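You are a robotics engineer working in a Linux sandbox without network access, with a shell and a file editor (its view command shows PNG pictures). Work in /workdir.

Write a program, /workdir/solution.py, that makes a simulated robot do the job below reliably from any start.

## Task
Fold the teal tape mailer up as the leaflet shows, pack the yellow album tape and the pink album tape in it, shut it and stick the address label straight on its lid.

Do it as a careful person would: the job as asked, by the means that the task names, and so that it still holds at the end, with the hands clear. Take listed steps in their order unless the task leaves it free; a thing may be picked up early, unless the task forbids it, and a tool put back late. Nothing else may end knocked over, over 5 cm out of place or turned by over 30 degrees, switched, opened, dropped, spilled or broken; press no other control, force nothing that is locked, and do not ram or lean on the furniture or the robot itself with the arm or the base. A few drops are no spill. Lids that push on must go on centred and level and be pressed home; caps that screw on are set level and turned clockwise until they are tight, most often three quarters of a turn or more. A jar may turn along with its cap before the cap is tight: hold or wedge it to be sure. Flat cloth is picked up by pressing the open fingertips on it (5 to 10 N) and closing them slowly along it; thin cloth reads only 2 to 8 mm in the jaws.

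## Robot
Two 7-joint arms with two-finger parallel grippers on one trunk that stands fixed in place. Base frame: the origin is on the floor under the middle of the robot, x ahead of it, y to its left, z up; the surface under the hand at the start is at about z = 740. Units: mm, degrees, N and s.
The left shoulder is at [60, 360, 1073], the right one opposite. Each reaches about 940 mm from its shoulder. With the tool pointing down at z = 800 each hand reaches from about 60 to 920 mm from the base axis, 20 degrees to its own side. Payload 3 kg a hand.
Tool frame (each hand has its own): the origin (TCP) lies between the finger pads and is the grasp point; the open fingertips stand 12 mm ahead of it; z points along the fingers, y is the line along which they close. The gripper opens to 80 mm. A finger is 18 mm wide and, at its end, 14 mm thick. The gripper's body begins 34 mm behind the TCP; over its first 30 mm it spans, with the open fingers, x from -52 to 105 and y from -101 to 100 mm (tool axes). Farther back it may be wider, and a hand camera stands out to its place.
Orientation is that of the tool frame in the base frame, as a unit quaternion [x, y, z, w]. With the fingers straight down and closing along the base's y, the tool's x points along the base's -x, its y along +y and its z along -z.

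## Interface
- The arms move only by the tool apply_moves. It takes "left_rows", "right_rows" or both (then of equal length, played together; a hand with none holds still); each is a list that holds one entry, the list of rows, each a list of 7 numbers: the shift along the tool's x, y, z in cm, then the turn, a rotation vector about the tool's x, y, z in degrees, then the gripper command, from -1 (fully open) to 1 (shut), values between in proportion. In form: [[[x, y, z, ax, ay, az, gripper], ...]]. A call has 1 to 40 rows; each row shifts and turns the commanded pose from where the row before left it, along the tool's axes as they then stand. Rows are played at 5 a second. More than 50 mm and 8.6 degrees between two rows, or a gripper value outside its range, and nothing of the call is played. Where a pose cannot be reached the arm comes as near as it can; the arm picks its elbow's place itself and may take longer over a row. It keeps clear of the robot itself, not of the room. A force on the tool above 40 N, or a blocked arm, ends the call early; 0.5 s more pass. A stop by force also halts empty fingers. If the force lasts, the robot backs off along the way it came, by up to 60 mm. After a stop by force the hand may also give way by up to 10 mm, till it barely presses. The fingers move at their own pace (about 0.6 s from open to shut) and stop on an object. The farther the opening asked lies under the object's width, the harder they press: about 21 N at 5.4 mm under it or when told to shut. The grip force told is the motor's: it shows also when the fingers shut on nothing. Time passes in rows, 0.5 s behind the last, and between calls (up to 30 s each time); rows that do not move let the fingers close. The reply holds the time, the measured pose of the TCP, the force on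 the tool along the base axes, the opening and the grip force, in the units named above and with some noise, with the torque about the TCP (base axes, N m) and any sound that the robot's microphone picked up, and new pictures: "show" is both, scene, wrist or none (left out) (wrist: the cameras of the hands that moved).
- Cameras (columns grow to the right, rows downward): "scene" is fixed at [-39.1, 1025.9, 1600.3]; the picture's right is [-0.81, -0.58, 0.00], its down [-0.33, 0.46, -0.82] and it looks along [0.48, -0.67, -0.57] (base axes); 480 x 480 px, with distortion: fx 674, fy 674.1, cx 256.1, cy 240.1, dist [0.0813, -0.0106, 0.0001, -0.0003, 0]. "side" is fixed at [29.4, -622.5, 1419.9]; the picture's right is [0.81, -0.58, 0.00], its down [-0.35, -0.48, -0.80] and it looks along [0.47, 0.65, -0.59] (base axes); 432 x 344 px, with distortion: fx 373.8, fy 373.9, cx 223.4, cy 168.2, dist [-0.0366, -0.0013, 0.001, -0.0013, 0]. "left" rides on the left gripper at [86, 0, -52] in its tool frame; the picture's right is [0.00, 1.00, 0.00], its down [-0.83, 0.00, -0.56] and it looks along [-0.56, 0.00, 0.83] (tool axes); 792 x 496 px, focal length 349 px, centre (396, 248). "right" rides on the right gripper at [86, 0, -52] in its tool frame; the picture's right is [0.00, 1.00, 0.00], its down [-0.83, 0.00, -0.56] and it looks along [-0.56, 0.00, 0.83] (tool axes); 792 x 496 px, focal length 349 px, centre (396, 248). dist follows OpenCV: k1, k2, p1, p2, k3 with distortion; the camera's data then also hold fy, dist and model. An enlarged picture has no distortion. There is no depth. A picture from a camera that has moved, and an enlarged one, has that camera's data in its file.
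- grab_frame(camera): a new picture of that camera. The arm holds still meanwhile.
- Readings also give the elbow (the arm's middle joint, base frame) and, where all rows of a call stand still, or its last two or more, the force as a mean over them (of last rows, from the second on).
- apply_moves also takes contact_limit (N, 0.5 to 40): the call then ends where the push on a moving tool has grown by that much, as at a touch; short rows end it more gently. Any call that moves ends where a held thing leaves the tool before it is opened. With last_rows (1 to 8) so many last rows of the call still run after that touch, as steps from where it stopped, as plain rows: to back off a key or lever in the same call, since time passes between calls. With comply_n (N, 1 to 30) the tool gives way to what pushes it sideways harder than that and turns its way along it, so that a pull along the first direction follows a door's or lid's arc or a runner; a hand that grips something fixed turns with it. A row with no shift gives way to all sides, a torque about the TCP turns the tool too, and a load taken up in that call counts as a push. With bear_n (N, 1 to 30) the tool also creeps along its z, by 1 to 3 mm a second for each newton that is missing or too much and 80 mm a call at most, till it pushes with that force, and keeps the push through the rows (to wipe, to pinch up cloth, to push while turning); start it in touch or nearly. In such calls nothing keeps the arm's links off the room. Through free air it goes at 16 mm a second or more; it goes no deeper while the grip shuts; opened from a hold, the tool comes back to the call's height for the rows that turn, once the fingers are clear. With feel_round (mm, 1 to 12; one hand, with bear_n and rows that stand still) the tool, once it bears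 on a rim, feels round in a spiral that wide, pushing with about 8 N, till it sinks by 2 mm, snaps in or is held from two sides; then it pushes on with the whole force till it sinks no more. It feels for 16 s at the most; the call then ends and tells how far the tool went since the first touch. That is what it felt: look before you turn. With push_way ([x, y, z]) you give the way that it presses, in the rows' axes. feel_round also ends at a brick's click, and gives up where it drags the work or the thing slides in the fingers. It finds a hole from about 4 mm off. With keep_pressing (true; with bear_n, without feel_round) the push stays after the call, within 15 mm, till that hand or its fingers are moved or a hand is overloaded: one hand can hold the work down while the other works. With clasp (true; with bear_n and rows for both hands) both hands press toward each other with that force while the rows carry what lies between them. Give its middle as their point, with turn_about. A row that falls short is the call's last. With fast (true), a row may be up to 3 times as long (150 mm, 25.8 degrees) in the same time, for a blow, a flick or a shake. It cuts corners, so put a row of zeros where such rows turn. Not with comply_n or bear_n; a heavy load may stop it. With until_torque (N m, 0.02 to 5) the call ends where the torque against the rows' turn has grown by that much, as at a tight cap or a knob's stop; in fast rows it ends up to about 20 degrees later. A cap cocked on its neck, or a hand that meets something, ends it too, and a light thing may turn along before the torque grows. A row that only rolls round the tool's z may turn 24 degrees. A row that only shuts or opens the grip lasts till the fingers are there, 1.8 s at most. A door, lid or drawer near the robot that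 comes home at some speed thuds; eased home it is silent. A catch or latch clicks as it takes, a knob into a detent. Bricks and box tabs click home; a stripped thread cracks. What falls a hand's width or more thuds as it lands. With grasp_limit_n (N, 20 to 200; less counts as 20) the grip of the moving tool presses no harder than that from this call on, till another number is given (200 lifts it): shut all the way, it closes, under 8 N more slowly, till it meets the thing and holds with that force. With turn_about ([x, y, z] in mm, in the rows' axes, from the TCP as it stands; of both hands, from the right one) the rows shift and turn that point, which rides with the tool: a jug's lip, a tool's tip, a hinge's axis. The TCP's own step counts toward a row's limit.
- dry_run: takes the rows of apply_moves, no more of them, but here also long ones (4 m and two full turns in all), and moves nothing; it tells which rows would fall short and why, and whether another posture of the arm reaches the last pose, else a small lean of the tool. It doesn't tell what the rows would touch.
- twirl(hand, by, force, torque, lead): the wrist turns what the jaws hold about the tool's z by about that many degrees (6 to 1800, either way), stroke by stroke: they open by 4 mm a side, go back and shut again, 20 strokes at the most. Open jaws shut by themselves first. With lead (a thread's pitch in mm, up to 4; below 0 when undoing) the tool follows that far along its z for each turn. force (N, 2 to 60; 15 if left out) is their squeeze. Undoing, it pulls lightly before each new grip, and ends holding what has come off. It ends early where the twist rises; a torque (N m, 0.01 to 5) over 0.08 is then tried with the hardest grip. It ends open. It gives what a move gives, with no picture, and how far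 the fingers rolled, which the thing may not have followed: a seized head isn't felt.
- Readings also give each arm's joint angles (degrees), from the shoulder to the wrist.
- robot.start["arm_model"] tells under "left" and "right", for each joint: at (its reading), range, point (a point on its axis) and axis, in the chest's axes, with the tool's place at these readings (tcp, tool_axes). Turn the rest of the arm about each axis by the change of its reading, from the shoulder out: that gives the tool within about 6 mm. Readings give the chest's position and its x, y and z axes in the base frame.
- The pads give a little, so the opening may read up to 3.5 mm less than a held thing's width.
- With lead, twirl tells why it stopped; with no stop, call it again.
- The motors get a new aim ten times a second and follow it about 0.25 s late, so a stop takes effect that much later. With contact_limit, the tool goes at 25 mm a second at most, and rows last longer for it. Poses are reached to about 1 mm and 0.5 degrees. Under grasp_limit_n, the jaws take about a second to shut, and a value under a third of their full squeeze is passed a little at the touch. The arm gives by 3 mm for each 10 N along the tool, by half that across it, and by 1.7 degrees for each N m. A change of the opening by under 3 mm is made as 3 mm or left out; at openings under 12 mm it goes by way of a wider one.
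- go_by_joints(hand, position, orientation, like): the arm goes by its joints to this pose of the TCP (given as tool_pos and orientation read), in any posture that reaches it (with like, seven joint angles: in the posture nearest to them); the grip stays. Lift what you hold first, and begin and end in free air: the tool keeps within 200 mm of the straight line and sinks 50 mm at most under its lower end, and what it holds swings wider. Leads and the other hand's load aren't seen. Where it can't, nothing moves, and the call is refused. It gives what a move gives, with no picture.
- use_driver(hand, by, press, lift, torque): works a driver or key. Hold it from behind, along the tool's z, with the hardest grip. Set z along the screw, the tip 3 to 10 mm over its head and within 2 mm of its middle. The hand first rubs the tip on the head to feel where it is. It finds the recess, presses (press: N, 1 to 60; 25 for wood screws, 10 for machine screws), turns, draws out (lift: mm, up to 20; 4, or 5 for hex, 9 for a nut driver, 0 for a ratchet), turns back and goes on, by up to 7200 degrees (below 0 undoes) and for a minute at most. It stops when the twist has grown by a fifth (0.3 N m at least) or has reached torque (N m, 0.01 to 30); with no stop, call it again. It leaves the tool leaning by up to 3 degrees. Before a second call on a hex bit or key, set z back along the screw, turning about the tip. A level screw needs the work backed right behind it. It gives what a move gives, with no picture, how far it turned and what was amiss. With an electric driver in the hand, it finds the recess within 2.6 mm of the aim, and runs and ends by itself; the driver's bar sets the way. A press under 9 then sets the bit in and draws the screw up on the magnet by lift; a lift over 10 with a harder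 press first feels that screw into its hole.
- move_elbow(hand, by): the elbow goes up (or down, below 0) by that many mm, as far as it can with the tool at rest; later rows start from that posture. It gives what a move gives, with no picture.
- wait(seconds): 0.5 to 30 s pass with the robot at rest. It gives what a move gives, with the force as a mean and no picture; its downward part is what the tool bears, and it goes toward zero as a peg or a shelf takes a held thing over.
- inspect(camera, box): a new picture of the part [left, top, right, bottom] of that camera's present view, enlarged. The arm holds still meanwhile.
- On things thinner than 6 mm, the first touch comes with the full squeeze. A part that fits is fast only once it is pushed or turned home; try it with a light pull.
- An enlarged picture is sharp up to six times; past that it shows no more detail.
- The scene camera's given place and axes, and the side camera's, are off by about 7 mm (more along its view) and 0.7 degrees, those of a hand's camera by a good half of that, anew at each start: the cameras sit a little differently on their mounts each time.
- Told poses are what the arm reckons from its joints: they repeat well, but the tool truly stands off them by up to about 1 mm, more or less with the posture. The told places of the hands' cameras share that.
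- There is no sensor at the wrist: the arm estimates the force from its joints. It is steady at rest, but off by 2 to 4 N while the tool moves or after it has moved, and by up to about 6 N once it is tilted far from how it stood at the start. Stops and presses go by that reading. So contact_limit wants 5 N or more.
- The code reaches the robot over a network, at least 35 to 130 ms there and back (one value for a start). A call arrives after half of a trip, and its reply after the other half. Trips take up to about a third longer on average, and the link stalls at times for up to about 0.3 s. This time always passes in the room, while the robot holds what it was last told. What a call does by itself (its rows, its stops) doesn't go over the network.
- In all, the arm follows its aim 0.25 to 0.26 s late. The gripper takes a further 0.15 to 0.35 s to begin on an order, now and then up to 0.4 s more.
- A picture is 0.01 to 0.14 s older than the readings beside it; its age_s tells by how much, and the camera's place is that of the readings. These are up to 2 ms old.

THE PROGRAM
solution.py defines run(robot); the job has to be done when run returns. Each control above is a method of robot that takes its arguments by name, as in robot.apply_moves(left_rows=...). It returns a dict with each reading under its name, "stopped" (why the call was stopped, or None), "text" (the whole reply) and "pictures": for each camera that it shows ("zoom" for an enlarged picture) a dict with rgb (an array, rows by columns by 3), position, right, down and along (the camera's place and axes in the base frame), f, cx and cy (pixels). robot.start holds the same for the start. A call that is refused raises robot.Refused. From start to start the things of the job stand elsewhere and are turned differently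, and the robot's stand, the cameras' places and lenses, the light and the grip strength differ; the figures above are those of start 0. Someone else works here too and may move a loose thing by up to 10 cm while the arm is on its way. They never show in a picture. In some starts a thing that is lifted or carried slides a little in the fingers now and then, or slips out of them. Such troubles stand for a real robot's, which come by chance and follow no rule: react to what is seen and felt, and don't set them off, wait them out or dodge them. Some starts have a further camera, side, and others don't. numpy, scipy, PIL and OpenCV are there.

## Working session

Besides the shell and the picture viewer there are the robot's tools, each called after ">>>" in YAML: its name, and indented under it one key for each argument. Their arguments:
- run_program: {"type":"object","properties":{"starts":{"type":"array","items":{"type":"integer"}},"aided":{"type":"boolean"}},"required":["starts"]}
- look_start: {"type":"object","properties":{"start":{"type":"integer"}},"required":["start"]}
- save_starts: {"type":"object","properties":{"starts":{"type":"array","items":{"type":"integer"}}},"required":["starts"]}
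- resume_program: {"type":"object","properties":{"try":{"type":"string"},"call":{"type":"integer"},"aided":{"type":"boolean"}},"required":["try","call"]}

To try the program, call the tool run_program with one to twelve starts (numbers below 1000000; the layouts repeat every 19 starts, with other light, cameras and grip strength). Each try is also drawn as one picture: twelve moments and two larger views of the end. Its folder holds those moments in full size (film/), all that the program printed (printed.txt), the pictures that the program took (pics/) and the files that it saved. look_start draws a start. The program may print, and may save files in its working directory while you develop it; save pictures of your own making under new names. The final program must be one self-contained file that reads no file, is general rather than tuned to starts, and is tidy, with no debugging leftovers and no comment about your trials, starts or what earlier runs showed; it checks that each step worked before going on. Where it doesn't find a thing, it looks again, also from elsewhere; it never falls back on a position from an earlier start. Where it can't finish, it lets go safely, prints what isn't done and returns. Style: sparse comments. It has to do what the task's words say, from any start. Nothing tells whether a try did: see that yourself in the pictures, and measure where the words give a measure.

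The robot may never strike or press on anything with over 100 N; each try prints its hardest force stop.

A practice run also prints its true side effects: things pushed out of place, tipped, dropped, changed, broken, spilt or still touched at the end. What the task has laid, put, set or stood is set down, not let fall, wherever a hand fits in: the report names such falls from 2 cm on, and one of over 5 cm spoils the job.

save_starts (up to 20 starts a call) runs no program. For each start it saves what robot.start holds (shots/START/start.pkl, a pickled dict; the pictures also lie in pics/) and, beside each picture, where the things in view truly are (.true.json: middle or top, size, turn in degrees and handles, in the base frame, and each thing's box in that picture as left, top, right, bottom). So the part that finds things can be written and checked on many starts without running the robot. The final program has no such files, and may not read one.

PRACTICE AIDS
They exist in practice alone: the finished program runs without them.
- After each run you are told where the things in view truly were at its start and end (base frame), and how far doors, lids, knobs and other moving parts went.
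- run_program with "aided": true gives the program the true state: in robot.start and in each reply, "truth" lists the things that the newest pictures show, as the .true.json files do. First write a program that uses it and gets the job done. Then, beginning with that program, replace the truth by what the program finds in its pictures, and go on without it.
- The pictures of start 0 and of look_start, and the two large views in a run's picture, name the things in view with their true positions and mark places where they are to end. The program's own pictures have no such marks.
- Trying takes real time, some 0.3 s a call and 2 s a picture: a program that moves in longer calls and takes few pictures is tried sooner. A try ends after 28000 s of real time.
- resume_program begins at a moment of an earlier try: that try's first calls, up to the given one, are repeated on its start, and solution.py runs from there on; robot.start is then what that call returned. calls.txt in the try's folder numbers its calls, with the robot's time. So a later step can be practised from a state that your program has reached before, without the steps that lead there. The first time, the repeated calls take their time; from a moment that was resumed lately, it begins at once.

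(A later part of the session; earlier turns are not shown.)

```bash
cd /workdir && ls && cat p_base.py
```

```text
card.py
dev.py
e_full.py
e_lock.py
exp.py
fast.py
geo.py
jl.py
kin.py
lay.py
mk.py
mock.py
mont.py
old
ortho.py
p_base.py
p_job.py
pics
runs
shots
sites.py
solution.py
start0
util.py
v
import re

import cv2
import numpy as np
from scipy.optimize import least_squares
from scipy.spatial.transform import Rotation

X, Y, Z = np.eye(3)
DOWN = np.diag([-1.0, 1.0, -1.0])
SIDE = {'left': 1, 'right': -1}
OTHER = {'left': 'right', 'right': 'left'}
TABLE = 740.0
ELBOW_OUT = [-35, 69, 72, 132, -85, 63]


def vec(*v):
    return np.array(v, float)


def rot(axis, deg):
    return Rotation.from_rotvec(np.asarray(axis, float) * np.radians(deg)).as_matrix()


def sin(deg):
    return np.sin(np.radians(deg))


def cos(deg):
    return np.cos(np.radians(deg))


class Failed(Exception):
    pass


def to(p=None, M=None, w=None, speed=220, rest=0):
    """A waypoint: place and axes of the tool, opening, mm/s, and rows of rest after it."""
    return p, M, w, speed, rest


def tip(p, M, w=None, speed=220, rest=0):
    """The waypoint that puts the point midway between the fingertips at p."""
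    return to(p - 12 * M[:, 2], M, w, speed, rest)


def jaws(w, rest=0):
    return to(w=w, rest=rest)


def across(M, way):
    """The closing direction of the jaws, signed to agree with way."""
    return M[:, 1] * np.sign(M[:, 1] @ way)


def poke(p, push, M, **how):
    """The waypoint at which the side of the shut fingers touches p, pushing along push."""
    return tip(p - push * (9 * abs(M[:, 0] @ push) + 14 * abs(M[:, 1] @ push)), M, 0, **how)


class Frame:
    """A level frame: u points away from the robot, v to the left (to the right if side is -1)."""

    def __init__(self, origin, yaw, side=1):
        self.origin, self.yaw, self.side = np.array(origin, float), yaw, side
        self.axes = rot(Z, yaw) * [1, side, 1]

    def of(self, hand):
        return Frame(self.origin, self.yaw, SIDE[hand])

    def at(self, u, v, z):
        return self.origin + self.axes @ vec(u, v, z)

    def dir(self, u, v, z):
        return self.axes @ vec(u, v, z)

    def local(self, p):
        return (np.asarray(p, float) - self.origin) @ self.axes

    def tool(self, camera, back=0.0, out=0.0):
        """Fingers down with the camera turned from the front towards +v, the hand leaning towards +u and +v."""
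        lean = rot(Y, back) @ rot(X, -self.side * out)
        return rot(Z, self.yaw) @ lean @ rot(Z, -self.side * camera) @ DOWN

    def tip(self, u, v, z, M, w=None, **how):
        return tip(self.at(u, v, z), M, w, **how)

    def press(self, u, v, z, M, w, depth):
        """Waypoints that set the fingertips gently on a surface at height z and press depth mm into it."""
        p, give = self.at(u, v, z), Z + M[2, 2] * M[:, 2]
        return [tip(p + 9 * Z, M, w, rest=1), tip(p - min(2, depth) * Z, M, speed=14), tip(p - depth * give / give[2], M, speed=25)]


def line(start, way):
    """The poses (place, axes, opening), one for each row, that lead from start through the waypoints."""
    (p, M, gap), poses = start, []
    for q, N, w, speed, rest in way:
        q, N, gap = p if q is None else q, M if N is None else N, gap if w is None else w
        turn = Rotation.from_matrix(M.T @ N).as_rotvec(degrees=True)
        n = max(1, int(np.ceil(max(np.linalg.norm(q - p) * 5 / speed, np.linalg.norm(turn) / 8.4) - 1e-4)))
        poses += [(p + (q - p) * k / n, M @ rot(turn, k / n), gap) for k in range(1, n + 1)]
        poses += poses[-1:] * rest
        p, M = q, N
    return poses


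def from_shoulder(hand, p, M):
    """The wrist as seen from its shoulder."""
    return p - 210 * M[:, 2] - vec(60, 360 * SIDE[hand], 1073)


def padded(paths):
    n = max(map(len, paths.values()))
    return {h: path + path[-1:] * (n - len(path)) for h, path in paths.items()}


class Arms:
    """Plays waypoints. goal is where each hand should be, aim where the robot was last told to hold it."""

    def __init__(self, robot):
        self.robot, self.last, self.heard = robot, robot.start, ''
        self.aim = {h: (*self.pose(h), float(np.clip(self.width(h), 0, 80))) for h in SIDE}
        self.goal = dict(self.aim)

    def pose(self, hand):
        return (np.array(self.last[hand + '_tool_pos'], float),
                Rotation.from_quat(self.last[hand + '_orientation']).as_matrix())

    def fingertips(self, hand):
        p, M = self.pose(hand)
        return p + 12 * M[:, 2]

    def width(self, hand):
        return self.last[hand + '_width']

    def force(self, hand):
        return np.array(self.last.get(hand + '_mean force', self.last[hand + '_force']), float)

    def send(self, paths, **options):
        """One call. Returns the row in which it was stopped, or None."""
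        rows = {}
        for h, path in paths.items():
            rows[h + '_rows'] = [[[*map(float, M.T @ (q - p) / 10),
                                   *map(float, Rotation.from_matrix(M.T @ N).as_rotvec(degrees=True)), 1 - gap / 40]
                                  for (p, M, _), (q, N, gap) in zip([self.aim[h]] + path, path)]]
            self.aim[h] = path[-1]
        self.last = self.robot.apply_moves(**rows, **options)
        lines = self.last['text'].split('\n')
        self.heard += ''.join(t for t in lines if t.startswith('heard'))
        stop = self.last['stopped']
        for h in SIDE:
            if stop or any(t.startswith(h + ' hand out of reach') for t in lines):
                self.aim[h] = (*self.pose(h), self.aim[h][2])
        self.note(lines, stop)  #D
        if stop:
            return int((re.findall(r'row (\d+)', stop) or [len(path)])[0])

    def go(self, ways, **options):
        """Plays waypoints for one or both hands; after a stop it goes on slowly. False if a touch ended the move."""
        ways = {**{h: [to()] for h in SIDE if self.aim[h] is not self.goal[h]}, **ways}
        paths = padded({h: line(self.goal[h], way) for h, way in ways.items()})
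        goals, stops, slow = {h: path[-1] for h, path in paths.items()}, 0, 0
        while any(paths.values()):
            paths = padded({h: line(self.aim[h], [to(*pose, speed=20 if i < slow else 245) for i, pose in enumerate(path)])
                            for h, path in paths.items()})
            row = self.send({h: path[:40] for h, path in paths.items()}, **options)
            paths = {h: path[40 if row is None else max(row - 2, 0):] for h, path in paths.items()}
            stops, slow = stops + (row is not None), 0 if row is None else 3
            if row and ('contact_limit' in options or stops > 1):
                break
            if row:
                paths = {h: paths.get(h) or [goals.get(h, self.goal[h])] for h in SIDE}
                paths = padded(paths)
        self.goal.update({h: self.aim[h] for h in paths})
        touched = stops > 0 and 'contact_limit' in options
        if not touched and any(np.linalg.norm(self.aim[h][0] - goal[0]) > 20 for h, goal in goals.items()):
            raise Failed(self.last['stopped'] or 'a hand did not get to its place')
        return not touched

    def travel(self, hand, *way):
        """The same way through free air, bowed forward where the wrist would come too near the shoulder."""
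        bowed = []
        for p, M, gap in line(self.goal[hand], way)[:-1]:
            x, y, z = from_shoulder(hand, p, M)
            bowed.append(to(p + X * max(0, np.sqrt(max(285 ** 2 - y * y - z * z, 0)) - abs(x)), M, gap, 245))
        return bowed + [way[-1]]

    def wait(self, seconds):
        self.last = self.robot.wait(seconds=seconds)

    def elbow_out(self, hand, waypoint, camera):
        """Goes to a waypoint in the posture that keeps the forearm out of the other arm's way."""
        p, M = waypoint[:2]
        self.last = self.robot.go_by_joints(hand=hand, position=p.tolist(), like=ELBOW_OUT + [93 - camera],
                                            orientation=Rotation.from_matrix(M).as_quat().tolist())
        self.aim[hand] = self.goal[hand] = p, M, self.aim[hand][2]
```

```bash
cd /workdir && cat p_job.py
```

```text
class Pinch:
    """A grip on the front wall, up mm above its crease and v mm from its middle."""

    def __init__(self, frame, up, v, out=0):
        self.frame, self.up, self.v, self.out, self.lean = frame, up, v, out, 0

    def at(self, tilt=0, lean=0, dz=0, inward=0, **how):
        """The floor is tipped up about its back crease by tilt; the wall leans from the vertical by lean."""
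        f, r = self.frame, 113 - inward
        crease = f.at(56.5 - r * cos(tilt), self.v, 1.4 + r * sin(tilt))
        return tip(crease + (self.up + dz) * f.dir(sin(lean), 0, cos(lean)), f.tool(90, lean, self.out), **how)


class Job:
    def __init__(self, robot):
        self.robot, self.arms = robot, Arms(robot)
        self.go, self.wait = self.arms.go, self.arms.wait
        self.box = self.pinch = None

    def park(self, hand, *first):
        f = self.box.of(hand)
        return [*first, f.tip(-10, 270, 240, f.tool(40, 0, 15))]

    # ---- front and back wall

    def take_front_wall(self, A, B):
        """A holds the blank down while B lifts its front edge and takes it between the jaws."""
        a, b = self.box.of(A), self.box.of(B)
        MA, MB, ahead = a.tool(0, 30), b.tool(90), b.dir(1, 0, 0)

        def edge(t, r, v):
            return b.at(56.5 - r * cos(t), v, r * sin(t))

        def shove(t, lean, speed):
            M = b.tool(90, lean)
            return tip(edge(t, 167.5 + t / 20, 25) - 14 * across(M, ahead), M, speed=speed)

        def pad(p, lean, w, deep=0, **how):
            M = b.tool(90, lean)
            return tip(p + across(M, ahead) * w / 2 + deep * M[:, 2], M, w, **how)

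        self.go({A: [a.tip(100, 22, 40, MA, 80)] + a.press(100, 22, 7.3, MA, 80, 8),
                 B: [b.tip(-140, 25, 120, b.tool(60), 0), b.tip(-140, 25, 30, MB)]})
        self.tell('hold', A)  #D
        self.go({B: b.press(-137, 25, 0, MB, 0, 1) + [b.tip(-125, 25, -0.3, MB, speed=12)]})
        self.tell('push', B)  #D
        self.go({B: [shove(3, 0, 12), shove(10, 0, 40), shove(20, -6, 60), shove(30, -12, 60)]})
        self.tell('shove', B)  #D
        self.wait(2)
        self.go({B: [b.tip(-140, 25, 60, b.tool(90, -12), speed=100), pad(b.at(-132, 60, 45), -15, 44),
                     pad(b.at(-130, 60, 7), -15, 44, speed=80)]})
        self.tell('hop', B)  #D
        top = edge(40, 172, 60)
        self.go({B: [pad(b.at(-114, 60, 7), -15, 44, speed=30)]
                 + [pad(edge(t, 172, 60), lean, 44, 10, speed=60) for t, lean in ((12, -18), (22, -24), (32, -30), (40, -35))]})
        self.tell('scoop', B)  #D
        self.go({B: [pad(top, -35, 40, 24, speed=40), pad(top, -35, 20, 24), pad(edge(40, 171, 60), -35, 0, 24, speed=15, rest=3)]})
        self.tell('pinch', A, B)  #D
        self.expect_grip(B, 1.5, 5, 'the front wall')
        pinch = Pinch(b, 40, 60)
        self.go({B: [pinch.at(t, lean, speed=80) for t, lean in ((22, -25), (12, -12), (6, 0))]})
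        self.go({B: [pinch.at(dz=-15, speed=12)]}, contact_limit=6)
        pinch.up = b.local(self.arms.fingertips(B))[2] - 0.4
        if 'MOCK' in globals(): pinch.up = 33  #D
        self.tell('stood', A, B)  #D
        self.go({A: [a.tip(105, 22, 40, MA), a.tip(60, 140, 150, a.tool(30))], B: [pinch.at(dz=2)]})
        self.pinch = pinch

    def expect_grip(self, hand, least, most, what):
        if 'MOCK' in globals(): return  #D
        if not least <= self.arms.width(hand) <= most:
            raise Failed(f'{what} is not in the {hand} hand')

    def site(self, worker=None):
        """Where the box is folded: on the table, in the free lane, and not too near the working hand's shoulder."""
        x = max(self.edge + 72, min(440, self.edge + 165))
        if worker:
            x = max(x, 125 + np.sqrt(max(312 ** 2 - (160 - SIDE[worker] * self.lane) ** 2, 0)))
        return Frame((x, self.lane, TABLE), 0)

    def slide(self, hand, site):
        """The hand on the front wall draws the box to this site."""
        if np.linalg.norm(site.origin - self.box.origin) + abs(site.yaw - self.box.yaw) > 1:
            pinch = self.pinch
            way = [pinch.at(lean=pinch.lean, dz=2)]
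            self.box, pinch.frame = site, site.of(hand)
            self.go({hand: way + [pinch.at(lean=pinch.lean, dz=2, speed=80), pinch.at(lean=pinch.lean)]})
            self.tell('slid', hand)  #D

    def crease_back_wall(self, A, B):
        """Turns the floor over like a page while A holds the lid down, so that the back wall stays up after."""
        a, pinch = self.box.of(A), self.pinch
        M = a.tool(10, 10)
        self.go({A: [a.tip(150, 60, 120, M, 50), a.tip(210, 35, 50, M)] + a.press(210, 35, 7.3, M, 50, 7)})
        self.tell('lid', A)  #D
        self.go({B: [pinch.at(t, lean, speed=90) for t, lean in
                     ((10, 0), (25, 0), (40, 0), (55, -5), (70, -10), (85, -18), (100, -22))]
                 + [pinch.at(100, -22, inward=5, speed=20)]})
        self.tell('T100', B)  #D
        self.go({A: [a.tip(215, 40, 40, M), a.tip(215, 60, 290, M), a.tip(150, 200, 290, M), a.tip(10, 260, 280, a.tool(45))]})
        self.tell('off', B)  #D
        self.go({B: [pinch.at(t, lean, inward=d, speed=90) for t, lean, d in
                     ((105, -13, 4), (112, -5, 3), (118, 2, 4), (125, 10, 3), (131, 14, 4), (138, 22, 3))]})
        self.tell('T138', B)  #D
        self.wait(5)
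        self.go({B: [pinch.at(t, lean, speed=120) for t, lean in
                     ((120, 0), (100, -20), (80, -30), (60, -30), (40, -22), (20, -10), (4, 0))] + [pinch.at(speed=15)]})
        self.tell('turned', B)  #D

    def hand_over(self, hand, up, v, out, then_lean):
        """The free hand takes the front wall and the other one lets go of it."""
        other = OTHER[hand]
        f, g = self.box.of(hand), self.box.of(other)
        self.pinch = pinch = Pinch(f, up, v, out)
        self.go({hand: [f.tip(-56.5, v + 28, 105, f.tool(90, 0, out), 24), pinch.at(dz=45),
                        pinch.at(lean=-3, speed=80), jaws(0, rest=3)]})
        self.tell('take', hand, other)  #D
        self.expect_grip(hand, 1.5, 5, 'the front wall')
        p, M, _ = self.arms.goal[other]
        self.go({other: [jaws(17, rest=1), to(p - 65 * M[:, 2]), g.tip(-30, 130, 120, g.tool(0, 0, 20), 0)],
                 hand: [to(rest=3), pinch.at(lean=then_lean, dz=-1)]})
        self.pinch.lean = then_lean
        self.tell('handed', hand)  #D

    # ---- ears and side walls

    def push_ear(self, f, end, angle, M, r=30, wall=90):
        """The waypoint that holds an ear of the front (end 1) or back wall (end -1) folded in by angle."""
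        up, inward, side = f.dir(-end * cos(wall), 0, sin(wall)), f.dir(end * sin(wall), 0, cos(wall)), f.dir(0, 1, 0)
        along, push = side * cos(angle) + inward * sin(angle), inward * cos(angle) - side * sin(angle)
        return poke(f.at(-end * 56.5, 84, 1.4) + 38 * up + r * along - 1.4 * push, push, M, speed=70)

    def fold_back_ear(self, hand):
        f = self.box.of(hand)
        M, N = f.tool(0, 0, 20), f.tool(50, -15, 35)

        def outer(u, v, z, w=80, **how):
            return tip(f.at(u, v, z) - (w / 2 + 7) * across(N, f.dir(1, 1, 0)), N, w, **how)

        self.go({hand: [outer(30, 140, 120), outer(55, 145, 62), outer(100, 146, 56), outer(100, 130, 32, speed=100)]})
        self.tell('be', hand)  #D
        self.go({hand: [outer(72, 130, 32, speed=70), outer(52, 127, 32, speed=70), outer(36, 120, 33, 70, speed=70),
                        outer(26, 110, 34, 60, speed=70)]})
        self.tell('be1', hand)  #D
        self.go({hand: [outer(26, 130, 45, 60), outer(22, 145, 85, 60), f.tip(35, 155, 85, f.tool(0, -10), 0),
                        f.tip(44, 150, 44, f.tool(0, -10), speed=120)]
                 + [self.push_ear(f, -1, angle, f.tool(0, lean, out), wall=wall)
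                    for angle, lean, out, wall in ((45, -12, 4, 80), (90, -12, 14, 82), (140, -10, 20, 78))]})
        self.tell('be140', hand)  #D
        self.wait(3)
        self.go({hand: [f.tip(10, 85, 45, M, speed=120), f.tip(0, 110, 90, M)]})
        self.tell('bef', hand)  #D

    def fold_front_ear(self, hand, most):
        f = self.box.of(hand)
        M = f.tool(0, 0, 20)
        self.go({hand: [f.tip(-82, 122, 100, f.tool(10, 6, 8), 0), f.tip(-80, 119, 42, f.tool(10, 6, 8), speed=120)]
                 + [self.push_ear(f, 1, angle, f.tool(0, back, out), 35) for angle, back, out in ((10, 6, 8), (45, 3, 12), (90, 0, 20))]
                 + [self.push_ear(f, 1, most, M)]})
        self.tell('fe', hand)  #D
        self.wait(3)
        self.go({hand: [f.tip(-15, 85, 45, M, speed=120), f.tip(0, 110, 90, M)]})
        self.tell('fef', hand)  #D

    def raise_side(self, hand, tilt, sag):
        """The other hand tips the box back so that a finger gets under the side flap and can fold it up."""
        f, other, pinch = self.box.of(hand), OTHER[hand], self.pinch
        normal = f.dir(sin(tilt), 0, cos(tilt))
        start = f.at(56.5 - 108.5 * cos(tilt), 88, 1.4 + 108.5 * sin(tilt))

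        def under(angle, out, deep=18, **how):
            M = f.tool(25, tilt - 59, out)
            p = start + 112 * (f.dir(0, cos(angle), 0) + sin(angle) * normal)
            push = f.dir(0, -sin(angle), 0) + cos(angle) * normal
            push -= M[:, 2] * (push @ M[:, 2])
            push /= np.linalg.norm(push)
            return poke(p + deep * M[:, 2] - 2 * push, push, M, **how)

        def tipped(t):
            return pinch.at(t, t - sag * min(1, (t + 20) / 55), dz=-2 * (t == 0), speed=70)

        self.go({hand: [f.tip(-20, 170, 160, f.tool(20), 0), under(-5, 0, -40)], other: [tipped(t) for t in (17, 35, tilt)]})
        self.tell('tilt', hand, other)  #D
        self.go({hand: [under(-5, 0, -15), under(-4, 0, speed=80)] + [under(angle, out, speed=70) for angle, out in
                        ((10, 0), (25, 5), (45, 12), (65, 15), (80, 18), (92, 20), (100, 20))]})
        self.tell('l100', hand)  #D
        self.wait(2)
        self.go({hand: [under(70, 15), under(45, 12), under(40, 12, -20), f.tip(-30, 205, 160, f.tool(10, 0, 5))]})
        self.go({other: [tipped(t) for t in (35, 17, 3, 0)]})
        self.tell('flat', hand, other)  #D

    def square_walls(self, hand):
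        """Stands the back wall upright; the holding hand then rests on its ear and keeps it so."""
        f, other = self.box.of(hand), OTHER[hand]
        M = f.tool(0)

        def behind(angle, r=203, **how):
            return f.tip(65.5 + r * cos(angle), 30, 1.4 + r * sin(angle), M, 0, **how)

        self.go({hand: [f.tip(0, 120, 260, M, 0), behind(65, 275), behind(50, 240), behind(50)]
                 + [behind(angle, speed=150) for angle in (60, 70, 80, 90)] + [behind(97, speed=100)],
                 other: [self.pinch.at(lean=-8, speed=50)]})
        self.tell('u97', hand, other)  #D
        self.go({other: [self.pinch.at(lean=lean, speed=10, rest=2) for lean in (0, 4, 7)]})
        self.tell('lean7', other)  #D
        self.go({hand: [behind(85), behind(80, 260), f.tip(0, 150, 260, M), f.tip(0, 200, 150, f.tool(0, 0, 10))]})
        self.tell('square', other)  #D

    def roll_side(self, hand):
        """Rolls the side flap up, over the ears and down inside."""
        f = self.box.of(hand)

        def inner(v, z, w, out=10, **how):
            M = f.tool(0, 0, out)
            return tip(f.at(0, v, z) + (w / 2 + 7) * across(M, f.dir(0, 1, 0)), M, w, **how)

        self.go({hand: [inner(200, 110, 0, 0), inner(192, 76, 0, 0), inner(169, 88, 0, 5, speed=80), inner(150, 101, 14, speed=60),
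                        inner(132, 109, 25, speed=60), inner(114, 113, 36, speed=50, rest=1), inner(98, 114, 36, speed=40)]})
        self.tell('r90', hand)  #D
        self.go({hand: [inner(*c, speed=35, rest=1) for c in ((86, 108, 36), (77, 96, 36), (63, 85, 36), (52, 68, 36, 8),
                                                              (47, 47, 39, 4), (52, 39, 33, 2), (57, 33, 27, 0))]})
        self.tell('hooked', hand)  #D
        self.mark('hooked' + hand)  #D
        self.lock_side(hand)

    def lock_side(self, hand):
        """Squeezes the double wall, loads it and eases the jaws, so that the palm drives the tabs into their slots."""
        f = self.box.of(hand)

        def astride(v, z, out=0, w=None, speed=10, rest=0):
            return f.tip(0, v, z, f.tool(0, 0, out), w, speed=speed, rest=rest)

        self.arms.heard = ''
        self.go({hand: [astride(83, 25, w=16, speed=20), astride(84, 22, rest=1), jaws(0, rest=4)],
                 OTHER[hand]: [to(rest=3), self.pinch.at(dz=-1, speed=10)]})
        for _ in range(5):
            self.tell('sq', hand)  #D
            height = f.local(self.arms.fingertips(hand))[2]
            if self.arms.width(hand) > 11 and 'MOCK' not in globals():
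                self.go({hand: [astride(81, height, rest=5), astride(82, height, 3, rest=1), astride(83, height, 6, rest=1),
                                astride(85, height, rest=3)]})
                continue
            self.go({hand: [astride(88, 22, -1, w=14, rest=3)]})
            self.tell('ease', hand)  #D
            self.go({hand: [astride(89, 19, -2), astride(90, 13, -3, rest=3)]})
            self.tell('rel', hand)  #D
            if self.arms.heard.count('click') >= 2 or 'MOCK' in globals():
                self.go({hand: [astride(85, 15, w=20), astride(85, 90, speed=80)]})
                return
            self.go({hand: [astride(86, 22, speed=20), astride(84, 22, w=0, rest=4)]})
        raise Failed(f'the tabs of the {hand} wall are not home')

    def erect(self):
        A = self.holder
        B = OTHER[A]
        self.take_front_wall(A, B)
        self.slide(B, self.site())
        self.mark('slid')  #D
        self.crease_back_wall(A, B)
        self.mark('turned')  #D
        self.sides()

    def sides(self):
        A = self.holder
        B = OTHER[A]
        self.fold_back_ear(A)
        self.hand_over(A, 23, 69, 22, -10)
        self.mark('handed')  #D
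        self.slide(A, self.site(B))
        self.fold_back_ear(B)
        self.fold_front_ear(B, 150)
        self.raise_side(B, 50, 25)
        self.mark('raised')  #D
        self.square_walls(B)
        self.roll_side(B)
        self.mark('first')  #D
        self.hand_over(B, 40, 56, 25, -3)
        self.slide(B, self.site(A))
        self.fold_front_ear(A, 155)
        self.raise_side(A, 45, 6)
        self.pinch.lean = -1
        self.go({B: [self.pinch.at(lean=-1, dz=-2, speed=20)]})
        self.mark('raised2')  #D
        self.roll_side(A)
        self.go({A: self.park(A)})
        self.slide(B, Frame((self.site().origin[0], max(self.lane + 25, -45), TABLE), 0))
        p, M, _ = self.arms.goal[B]
        self.go({B: self.park(B, jaws(17, rest=1), to(p - 65 * M[:, 2]))})
        self.tell('tray')  #D
        self.mark('tray')  #D

    # ---- tapes

    def pack(self, tape, floor, foot, lean):
        """Takes a standing tape by its faces and lays it in the box, lowering its foot first."""
        hand = 'right'
        f, b = Frame(tape.origin, 0, -1), self.box.of(hand)
        M, N = f.tool((tape.yaw + 200) % 180 - 20), b.tool(90, -lean)
        above = f.tip(-np.clip(tape.origin[0] - self.edge - 170, 0, 35), 0, 150, M, speed=150)
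        gate = b.tip(min(-40, self.edge + 190 - b.origin[0]), 170, 170, b.tool(80), speed=150)

        def over(d, low=0, **how):
            return b.tip(foot + (8.5 + low) * cos(lean) - (56 + d) * sin(lean), 0,
                         floor + (8.5 + low) * sin(lean) + (56 + d) * cos(lean), N, **how)

        self.go({hand: self.arms.travel(hand, jaws(45), gate, above) + [f.tip(0, 0, 97, M, speed=100, rest=1),
                                                                        f.tip(0, 0, 64, M, speed=60), jaws(0, rest=4)]})
        self.tell('tape', hand)  #D
        self.expect_grip(hand, 13, 19, 'the tape')
        self.go({hand: [f.tip(0, 0, 95, M, speed=60), above]})
        self.go({hand: self.arms.travel(hand, gate, b.tip(-45, 40, 170, b.tool(90, -15), speed=150), over(110, speed=150))
                 + [over(15, speed=120), over(1, speed=30, rest=1)]})
        self.tell('in', hand)  #D
        self.go({hand: [jaws(26), over(1, 3, speed=20, rest=2), over(25, 3, speed=25), over(110),
                        b.tip(-45, 40, 170, b.tool(90, -15))]})
        self.tell('out', hand)  #D

    # ---- wings, tuck flap and lid

    def steady(self, hand):
        f = self.box.of(hand)
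        M = f.tool(0, -22)
        self.go({hand: [f.tip(-40, 110, 160, f.tool(0, -10), 30), f.tip(-50, 84.7, 85, M), f.tip(-34, 84.7, 40, M, speed=80), jaws(0, rest=3)]})
        self.tell('steady', hand)  #D
        self.expect_grip(hand, 7, 12, 'the side wall')

    def unsteady(self, hand):
        f = self.box.of(hand)
        M = f.tool(0, -22)
        self.go({hand: [jaws(26, rest=1), f.tip(-50, 84.7, 90, M), f.tip(-40, 150, 170, f.tool(0, -5))]})

    def fold_wing(self, hand):
        f = self.box.of(hand)
        clear = f.tip(0, 150, 220, f.tool(80, 0, 15), 20)

        def front(u, v, out, w=50, z=126, speed=60):
            return f.tip(u + w / 2, v, z, f.tool(90, 0, out), w, speed=speed)

        self.go({hand: [clear, front(40, 116, 15, 20, 190, 220), front(90, 116, 15, 20, 180, 220), front(90, 114, 15, 20, 134, 150),
                        front(72, 114, 15, 24, 134), front(52, 114, 22, 36, 132), front(36, 106, 34), front(26, 86, 48),
                        front(26, 70, 56), front(30, 58, 60)]})
        self.tell('wing', hand)  #D
        self.go({hand: [jaws(30), jaws(14), jaws(8, rest=3)]})
        self.tell('wsq', hand)  #D
        self.wait(3)
        self.go({hand: [jaws(50, rest=1), front(28, 85, 50, speed=80), front(20, 112, 30), front(0, 125, 15, z=170, speed=220), clear]})
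        self.tell('woff', hand)  #D

    def crease_tuck(self, hand):
        f = self.box.of(hand)

        def palm(u, z, **how):
            return f.tip(u, 30, z - 46, f.tool(90), 80, **how)

        def held(angle, w=None, **how):
            return f.tip(56.5 - 18 * sin(angle), 30, 172 + 18 * cos(angle), f.tool(90, -angle), w, **how)

        self.go({hand: [palm(-20, 300), palm(54, 300), held(0, speed=120), jaws(0, rest=4)]})
        self.tell('tuck', hand)  #D
        self.expect_grip(hand, 1.5, 5, 'the tuck flap')
        self.go({hand: [held(angle, speed=60) for angle in (20, 40, 58)] + [to(rest=7), held(35), held(25, 40), jaws(80, rest=1),
                                                                           palm(52, 232, speed=100)]})
        self.tell('bent', hand)  #D
        self.go({hand: [palm(u, z, speed=25) for u, z in ((50, 222), (38, 213), (27, 199), (20, 176))]})
        self.tell('palm', hand)  #D
        self.wait(2)
        self.go({hand: [palm(18, 280, speed=120)]})
        self.tell('creased', hand)  #D

    def shut_lid(self, hand):
        """One open finger brings the lid down while the other keeps the tuck flap bent until it is inside."""
        f, other = self.box.of(hand), OTHER[hand]
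        g = self.box.of(other)
        N = g.tool(90, 0, 43)

        def skewed(gap, lean):
            return f.tool(102.7 - np.degrees(np.arccos(gap / 82)), lean)

        def cage(lid, tuck, gap, up=0, **how):
            t, lean = lid + tuck, 30 - lid
            p = f.at(56.5 - 110 * sin(lid) - 31 * sin(t) + 1.4 * cos(t), 28, 62 + up + 110 * cos(lid) + 31 * cos(t) + 1.4 * sin(t))
            return tip(p + gap / 2 * f.dir(cos(lean), 0, -sin(lean)), skewed(gap, lean), 80, **how)

        def on_lid(lid, lean, gap, deep=0):
            p = f.at(56.5 - 82 * sin(lid) + 1.4 * cos(lid), 28, 62 + 82 * cos(lid) + 1.4 * sin(lid) - deep)
            return tip(p - gap / 2 * f.dir(cos(lean), 0, -sin(lean)), skewed(gap, lean), 80, speed=40)

        self.go({other: [g.tip(-20, 170, 170, g.tool(70, 0, 30), 80), g.tip(0, 110, 110, N)] + g.press(0, 90, 64.3, N, 80, 10)})
        self.tell('lean', other)  #D
        self.go({hand: [cage(0, 35, 52, up=35), cage(0, 35, 52, speed=80)] + [cage(*c, speed=60) for c in (
            (0, 50, 52), (0, 70, 52), (0, 85, 46), (8, 90, 38), (16, 92, 35), (24, 94, 35), (32, 96, 35), (40, 99, 35), (48, 106, 35))]})
        self.tell('c48', hand)  #D
        self.go({hand: [cage(lid, 111, 36, speed=60) for lid in (55, 62, 68)]})
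        self.tell('c68', hand)  #D
        self.go({hand: [on_lid(*c) for c in ((70, -22, 42), (74, -10, 48), (82, 0, 52), (90, 4, 52), (90, 4, 52, 4), (90, 4, 52, 8))]})
        self.tell('shut', hand)  #D
        self.wait(4)
        self.go({hand: self.park(hand, on_lid(90, 4, 52, -30), f.tip(-10, 60, 170, f.tool(50))),
                 other: self.park(other, g.tip(0, 110, 100, N, speed=60), g.tip(-20, 170, 200, g.tool(70, 0, 20)))})
        self.tell('closed')  #D

    def close(self):
        self.go({'right': self.park('right')})
        self.steady('left')
        self.fold_wing('right')
        self.unsteady('left')
        self.steady('right')
        self.fold_wing('left')
        self.mark('wings')  #D
        self.crease_tuck('left')
        self.unsteady('right')
        self.mark('tuck')  #D
        self.shut_lid('left')
        self.mark('closed')  #D

    # ---- label

    def label_tool(self, f, bend=60):
        """Jaws astride the label's first third when it is bent up, the hand leaning sideways by the skew."""
        return rot(f.dir(sin(bend), 0, cos(bend)), -self.skew) @ f.tool(90, bend - 90)

    def peel_label(self, f):
        hand = 'left'

        def under(u, z, w=80, **how):
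            M = self.label_tool(f)
            return tip(f.at(u, 0, z) + w / 2 * across(M, Z), M, w, **how)

        def room(skew):
            self.skew = skew
            return np.linalg.norm(from_shoulder(hand, *under(-33, 70)[:2]))

        self.skew = max(range(-55, 56, 5), key=lambda skew: min(room(skew), 295) - abs(skew) / 20)
        M = self.label_tool(f)
        self.tell(f'skew{self.skew}')  #D
        self.go({hand: self.arms.travel(hand, f.tip(0, 0, 200, f.tool(60), 80), under(-50, 130))
                 + [under(-62, 90), under(-50, 58, speed=100), under(-36, 52, speed=60, rest=1)]})
        self.tell('lab', hand)  #D
        self.go({hand: [under(u, z, speed=30) for u, z in ((-33, 70), (-28, 80), (-24, 85))] + [under(-23, 86, 12, speed=45)]})
        self.tell('labup', hand)  #D
        self.go({hand: [under(-22, 87, 0, speed=20, rest=4)]})
        self.tell('labpinch', hand)  #D
        self.go({hand: [f.tip(u, 0, z, M, speed=40) for u, z in ((-18, 105), (-10, 125), (-6, 150))] + [f.tip(-6, 0, 185, M)]})
        self.tell('peeled', hand)  #D

    def stick_label(self):
        hand = 'left'
        f = Frame(self.box.at(-1, -18.5, 61.5), self.box.yaw)
        M, flat = self.label_tool(f, 45), f.tool(0)
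        self.go({hand: self.arms.travel(hand, f.tip(-5, 0, 120, M, speed=150)) + [f.tip(-5, 0, 66, M, speed=80, rest=1)]})
        self.go({hand: [f.tip(u, 0, z, M, speed=30, rest=1) for u, z in ((-6, 59), (-11, 51), (-17.5, 32), (-25, 11))]})
        self.tell('laid', hand)  #D
        self.mark('laid')  #D
        self.go({hand: [f.tip(-24, 0, 7, M, speed=10, rest=4)]})
        self.tell('labhold', hand)  #D
        self.go({hand: [f.tip(-19.3, 0, 16, M, 20, speed=14, rest=1), f.tip(-34.3, 0, 17, M, speed=20, rest=1),
                        f.tip(-60, 0, 30, M, speed=40)]})
        self.tell('away', hand)  #D
        way = self.arms.travel(hand, f.tip(-60, 0, 80, M), f.tip(0, 0, 60, flat, 0))
        for u in (30, 0, -30):
            way += f.press(u, 0, 0, flat, 0, 4) + [to(rest=2), f.tip(u, 0, 12, flat, speed=60)]
        self.go({hand: way + [f.tip(0, 0, 100, flat)]})
        self.tell('stuck', hand)  #D
```

```bash
cd /workdir && cat dev.py e_full.py e_lock.py sites.py mk.py
```

```text
# ---- dev shim
import pickle, base64
LOG=[]
class Counted:
    def __init__(s, r, n=0):
        s.r=r; s.n=n; s.start=r.start; s.Refused=r.Refused; s.truth=r.start.get('truth',[]); s.known={t['name']:t for t in s.truth}
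    def __getattr__(s, k):
        f=getattr(s.r,k)
        def g(**kw):
            o=f(**kw); s.n+=1
            if isinstance(o,dict) and 'left_joint angles' in o: LOG.append((k,kw,{q:v for q,v in o.items() if q not in('pictures','truth')}))
            if isinstance(o,dict) and o.get('truth'): s.truth=o['truth']; s.known.update({t['name']:t for t in s.truth})
            return o
        return g
ABBR={'front wall':'fw','back wall':'bw','lid':'lid','tuck flap':'tuck'}
def _tr(self):
    o=[]; head=[]
    for t in self.robot.truth:
        n=t['name'].replace('teal tape mailer','').strip()
        if 'now' in t:
            v=t['now']; k=ABBR.get(n) or ''.join(w[0] for w in n.split())
            if abs(v)>=1.5 and (abs(v-90)>=1.5 or k in('lid','tuck','llw','rlw') or k not in self.done90): o.append(f"{k}={v:.0f}")
            if abs(v-90)<1.5: self.done90.add(k)
            else: self.done90.discard(k)
        elif n=='' and self.box is not None:
            c=self.box.local(t['centre']); head=[f"box({c[0]:.0f},{c[1]:.0f},{c[2]:.0f}) y{t['yaw']+90-self.box.yaw:.0f} t{t['tilt']}"]
        elif ('album' in n or n=='address label') and self.box is not None and 'centre' in t:
            c=self.box.local(t['centre'])
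            if np.hypot(c[0],c[1])<150: o.append(f"~{n[0].upper()}({c[0]:.0f},{c[1]:.0f},{c[2]:.0f})y{t['yaw']-self.box.yaw:.0f}t{t['tilt']}")
    return ' '.join(head+sorted(o))
def _tell(self,tag,*hands):
    if not hasattr(self,'done90'): self.done90=set()
    a=self.arms; r=a.last; f=self.box or Frame((0,0,740),0); o=[]
    for h in hands:
        p,M=a.pose(h); q=f.local(p+M@vec(0,0,12)); F=f.axes.T@a.force(h)
        o.append(f"{h[0].upper()}({q[0]:.0f},{q[1]:.0f},{q[2]:.1f}) F({F[0]:.0f},{F[1]:.0f},{F[2]:.0f}) w{a.width(h)}")
    snd=[l for l in r['text'].split('\n') if any(k in l for k in('sound','click','thud'))]
    with open('trace.txt','a') as fh: print(f"{tag} #{self.robot.n} t{r['clock']:.0f}",*o,_tr(self),*snd,file=fh)
    if tag in('fail','end'): print(tag,f"t{r['clock']:.0f}",*o,_tr(self))
def _true(self,name): return self.robot.known.get(name)
def _tframe(self,name,add=90):
    t=_true(self,name); return Frame((*t['centre'][:2],740),t['yaw']+add)
def _mark(self,name):
    import cloudless
def _enc(v):
    if type(v).__module__ in('builtins','numpy'):
        return {k:_enc(x) for k,x in v.items()} if type(v) is dict else [_enc(x) for x in v] if type(v) is list else v
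    return {'__cls':type(v).__name__,'d':{k:_enc(x) for k,x in v.__dict__.items() if k not in('robot','arms')}}
def _dec(v,j):
    if type(v) is dict and '__cls' in v:
        o=object.__new__(globals()[v['__cls']]); o.__dict__.update({k:_dec(x,j) for k,x in v['d'].items()})
        if v['__cls']=='Eyes': o.robot=j.robot
        return o
    return {k:_dec(x,j) for k,x in v.items()} if type(v) is dict else [_dec(x,j) for x in v] if type(v) is list else v
def _mark(self,name):
    st={k:_enc(v) for k,v in self.__dict__.items() if k not in('robot','arms','go','wait')}
    pickle.dump(dict(n=self.robot.n,aim=self.arms.aim,goal=self.arms.goal,st=st,known=self.robot.known),open(f'ck_{name}.pkl','wb'))
    with open('trace.txt','a') as fh: print(f'[ck {name} #{self.robot.n}]',file=fh)
def _snap(self,*cams):
    for c in cams: self.robot.grab_frame(camera=c)
def _note(self,lines,stop):
    o=[re.sub(r'out of reach, approached as far as the arm can: ','short ',t)[:170] for t in lines if 'out of reach' in t]+([stop[:90]] if stop else [])
    if o and 'MOCK' not in globals():
        with open('trace.txt','a') as fh: print('  !',self.robot.n,*o,file=fh)
Arms.note=_note
Job.tell=_tell; Job.true=_true; Job.tframe=_tframe; Job.mark=_mark; Job.snap=_snap
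def begin(robot):
    ck=pickle.loads(base64.b64decode(CK)) if CK else None
    robot.start.setdefault('pictures',{})
    j=Job(Counted(robot,ck['n'] if ck else 0))
    if ck:
        j.arms.aim={h:(*a,ck['gap'][h]) for h,a in ck['aim'].items()} if 'gap' in ck else ck['aim']
        j.arms.goal=dict(j.arms.aim)
        j.robot.known={**ck['known'],**j.robot.known}
        for k,v in ck['st'].items(): setattr(j,k,_dec(v,j))
    return j
def run(robot):
    j=begin(robot)
    try: experiment(j)
    except Failed as e:
        print('FAILED',e); j.tell('fail','left','right')
    if 'MOCK' not in globals(): pickle.dump(LOG,open('log.pkl','wb'))
def layout_of(j):
    c=j.true('teal tape mailer')['centre']
    return min(BOXES,key=lambda s:np.hypot(BOXES[s][0]-c[0],BOXES[s][1]-c[1]))
def setup(j,out=True):
    base=Frame((0,0,TABLE),0)
    j.go({h:[base.of(h).tip(400,220,310,base.of(h).tool(0,20),80)] for h in SIDE})
    j.tell('survey')
    for h in SIDE:
        f=base.of(h); j.arms.elbow_out(h,f.tip(400,220,310,f.tool(0,20)),0)
    j.box=j.tframe('teal tape mailer'); j.edge,j.lane=SITES[layout_of(j)]
    far={h:max(np.linalg.norm(p-vec(60,360*SIDE[h],0)[:2]) for p in (j.box.at(210,0,0)[:2],j.site().at(245,0,0)[:2])) for h in SIDE}
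    j.holder='right' if far['left']>790 and far['right']<far['left'] else 'left'
    if ROLE: j.holder=ROLE
def rest(j):
    if 'MOCK' in globals(): MOCK.free=True
    j.pack(j.tframe('yellow album tape',0),2.8,36,35)
    if 'MOCK' in globals(): del MOCK.O['yellow a']
    j.pack(j.tframe('pink album tape',0),19.8,28,43)
    if 'MOCK' in globals(): del MOCK.O['pink alb']
    j.mark('packed')
    j.close()
    j.peel_label(j.tframe('address label'))
    j.mark('label')
    j.stick_label()
    j.go({h:j.park(h) for h in SIDE}); j.tell('end')
def experiment(j):
    setup(j); j.erect(); rest(j)
ROLE=None
def experiment(j):
    hand='right'; f=j.box.of(hand)
    j.square_walls(hand)
    def inner(v, z, w, out=0, **how):
        M = f.tool(0, 0, out)
        return tip(f.at(0, v, z) + (w / 2 + 7) * across(M, f.dir(0, 1, 0)), M, w, **how)
    j.go({hand: [inner(205, 100, 0, 10), inner(195, 68, 0, 10), inner(160, 88, 0, 10, speed=100),
                        inner(125, 96, 0, 10, speed=80), inner(100, 96, 36, 10, speed=60,rest=3)]+[inner(v,z,w,out,speed=40,rest=2) for v, z, w, out in ((77, 96, 36, 10), (63, 85, 36, 10), (52, 68, 36, 8), (47, 47, 39, 4), (52, 39, 33, 2), (57, 33, 27, 0))]})
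    j.tell('hooked',hand); j.mark('hooked')
    def astride(v, z, out=0, w=None, speed=10, rest=0):
        return f.tip(0, v, z, f.tool(0, 0, out), w, speed=speed, rest=rest)
    def st(tag,*way,**o):
        j.go({hand:list(way),**o}); j.tell(tag,hand)
    st('low',astride(83,25,w=16,speed=20),astride(84,20,rest=1))
    st('sq',jaws(0,rest=4),left=[to(rest=3), j.pinch.at(dz=-1, speed=10)])
    for z in(17,14): st(f'z{z}',astride(85,z,rest=2))
    st('rel',astride(87,13,w=13,rest=3))
    st('sq',astride(85,13,w=0,rest=4))
    st('rel',astride(87,13,w=13,rest=3))
    st('sq',astride(85,13,w=0,rest=4))
    st('up',jaws(20),astride(85,90,speed=80))
SITES={0: (356, 8), 1: (356, 58), 2: (306, -44), 3: (256, 5), 4: (306, -46), 5: (256, 49), 6: (356, 6), 7: (406, -104), 8: (306, 1), 9: (256, -49), 10: (406, -39), 11: (306, 54), 12: (406, 108), 13: (356, 1), 14: (256, -92), 15: (206, -100), 16: (256, 53), 17: (306, 55), 18: (356, 10)}
BOXES={0: (568.0, 45.0), 1: (542.0, 109.0), 2: (467.0, -25.0), 3: (420.0, -22.0), 4: (496.0, -76.0), 5: (368.0, 63.0), 6: (533.0, 39.0), 7: (540.0, -81.0), 8: (416.0, -14.0), 9: (352.0, -17.0), 10: (535.0, -75.0), 11: (433.0, 53.0), 12: (551.0, 123.0), 13: (436.0, 10.0), 14: (408.0, -47.0), 15: (386.0, -57.0), 16: (447.0, 59.0), 17: (496.0, 36.0), 18: (437.0, -33.0)}
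import sys,base64,glob,pickle,os
def source(exp='exp.py',ck=''):
    return ''.join(open(f).read() for f in('p_base.py','p_eyes.py','p_job.py','dev.py') if os.path.exists(f))+f'CK={ck!r}\n'+open(exp).read()
if __name__=='__main__':
    ck=''
    if len(sys.argv)>2:
        a=sys.argv[1].split(':'); d=glob.glob(f'runs/{int(a[0]):03d}_*'+('' if len(a)<2 else 'start'+a[1]))[0]; raw=open(f'{d}/ck_{sys.argv[2]}.pkl','rb').read(); ck=base64.b64encode(raw).decode()
        print('resume',d[5:],pickle.loads(raw)['n'])
    s=source(ck=ck); compile(s,'s','exec'); open('solution.py','w').write(s)
```

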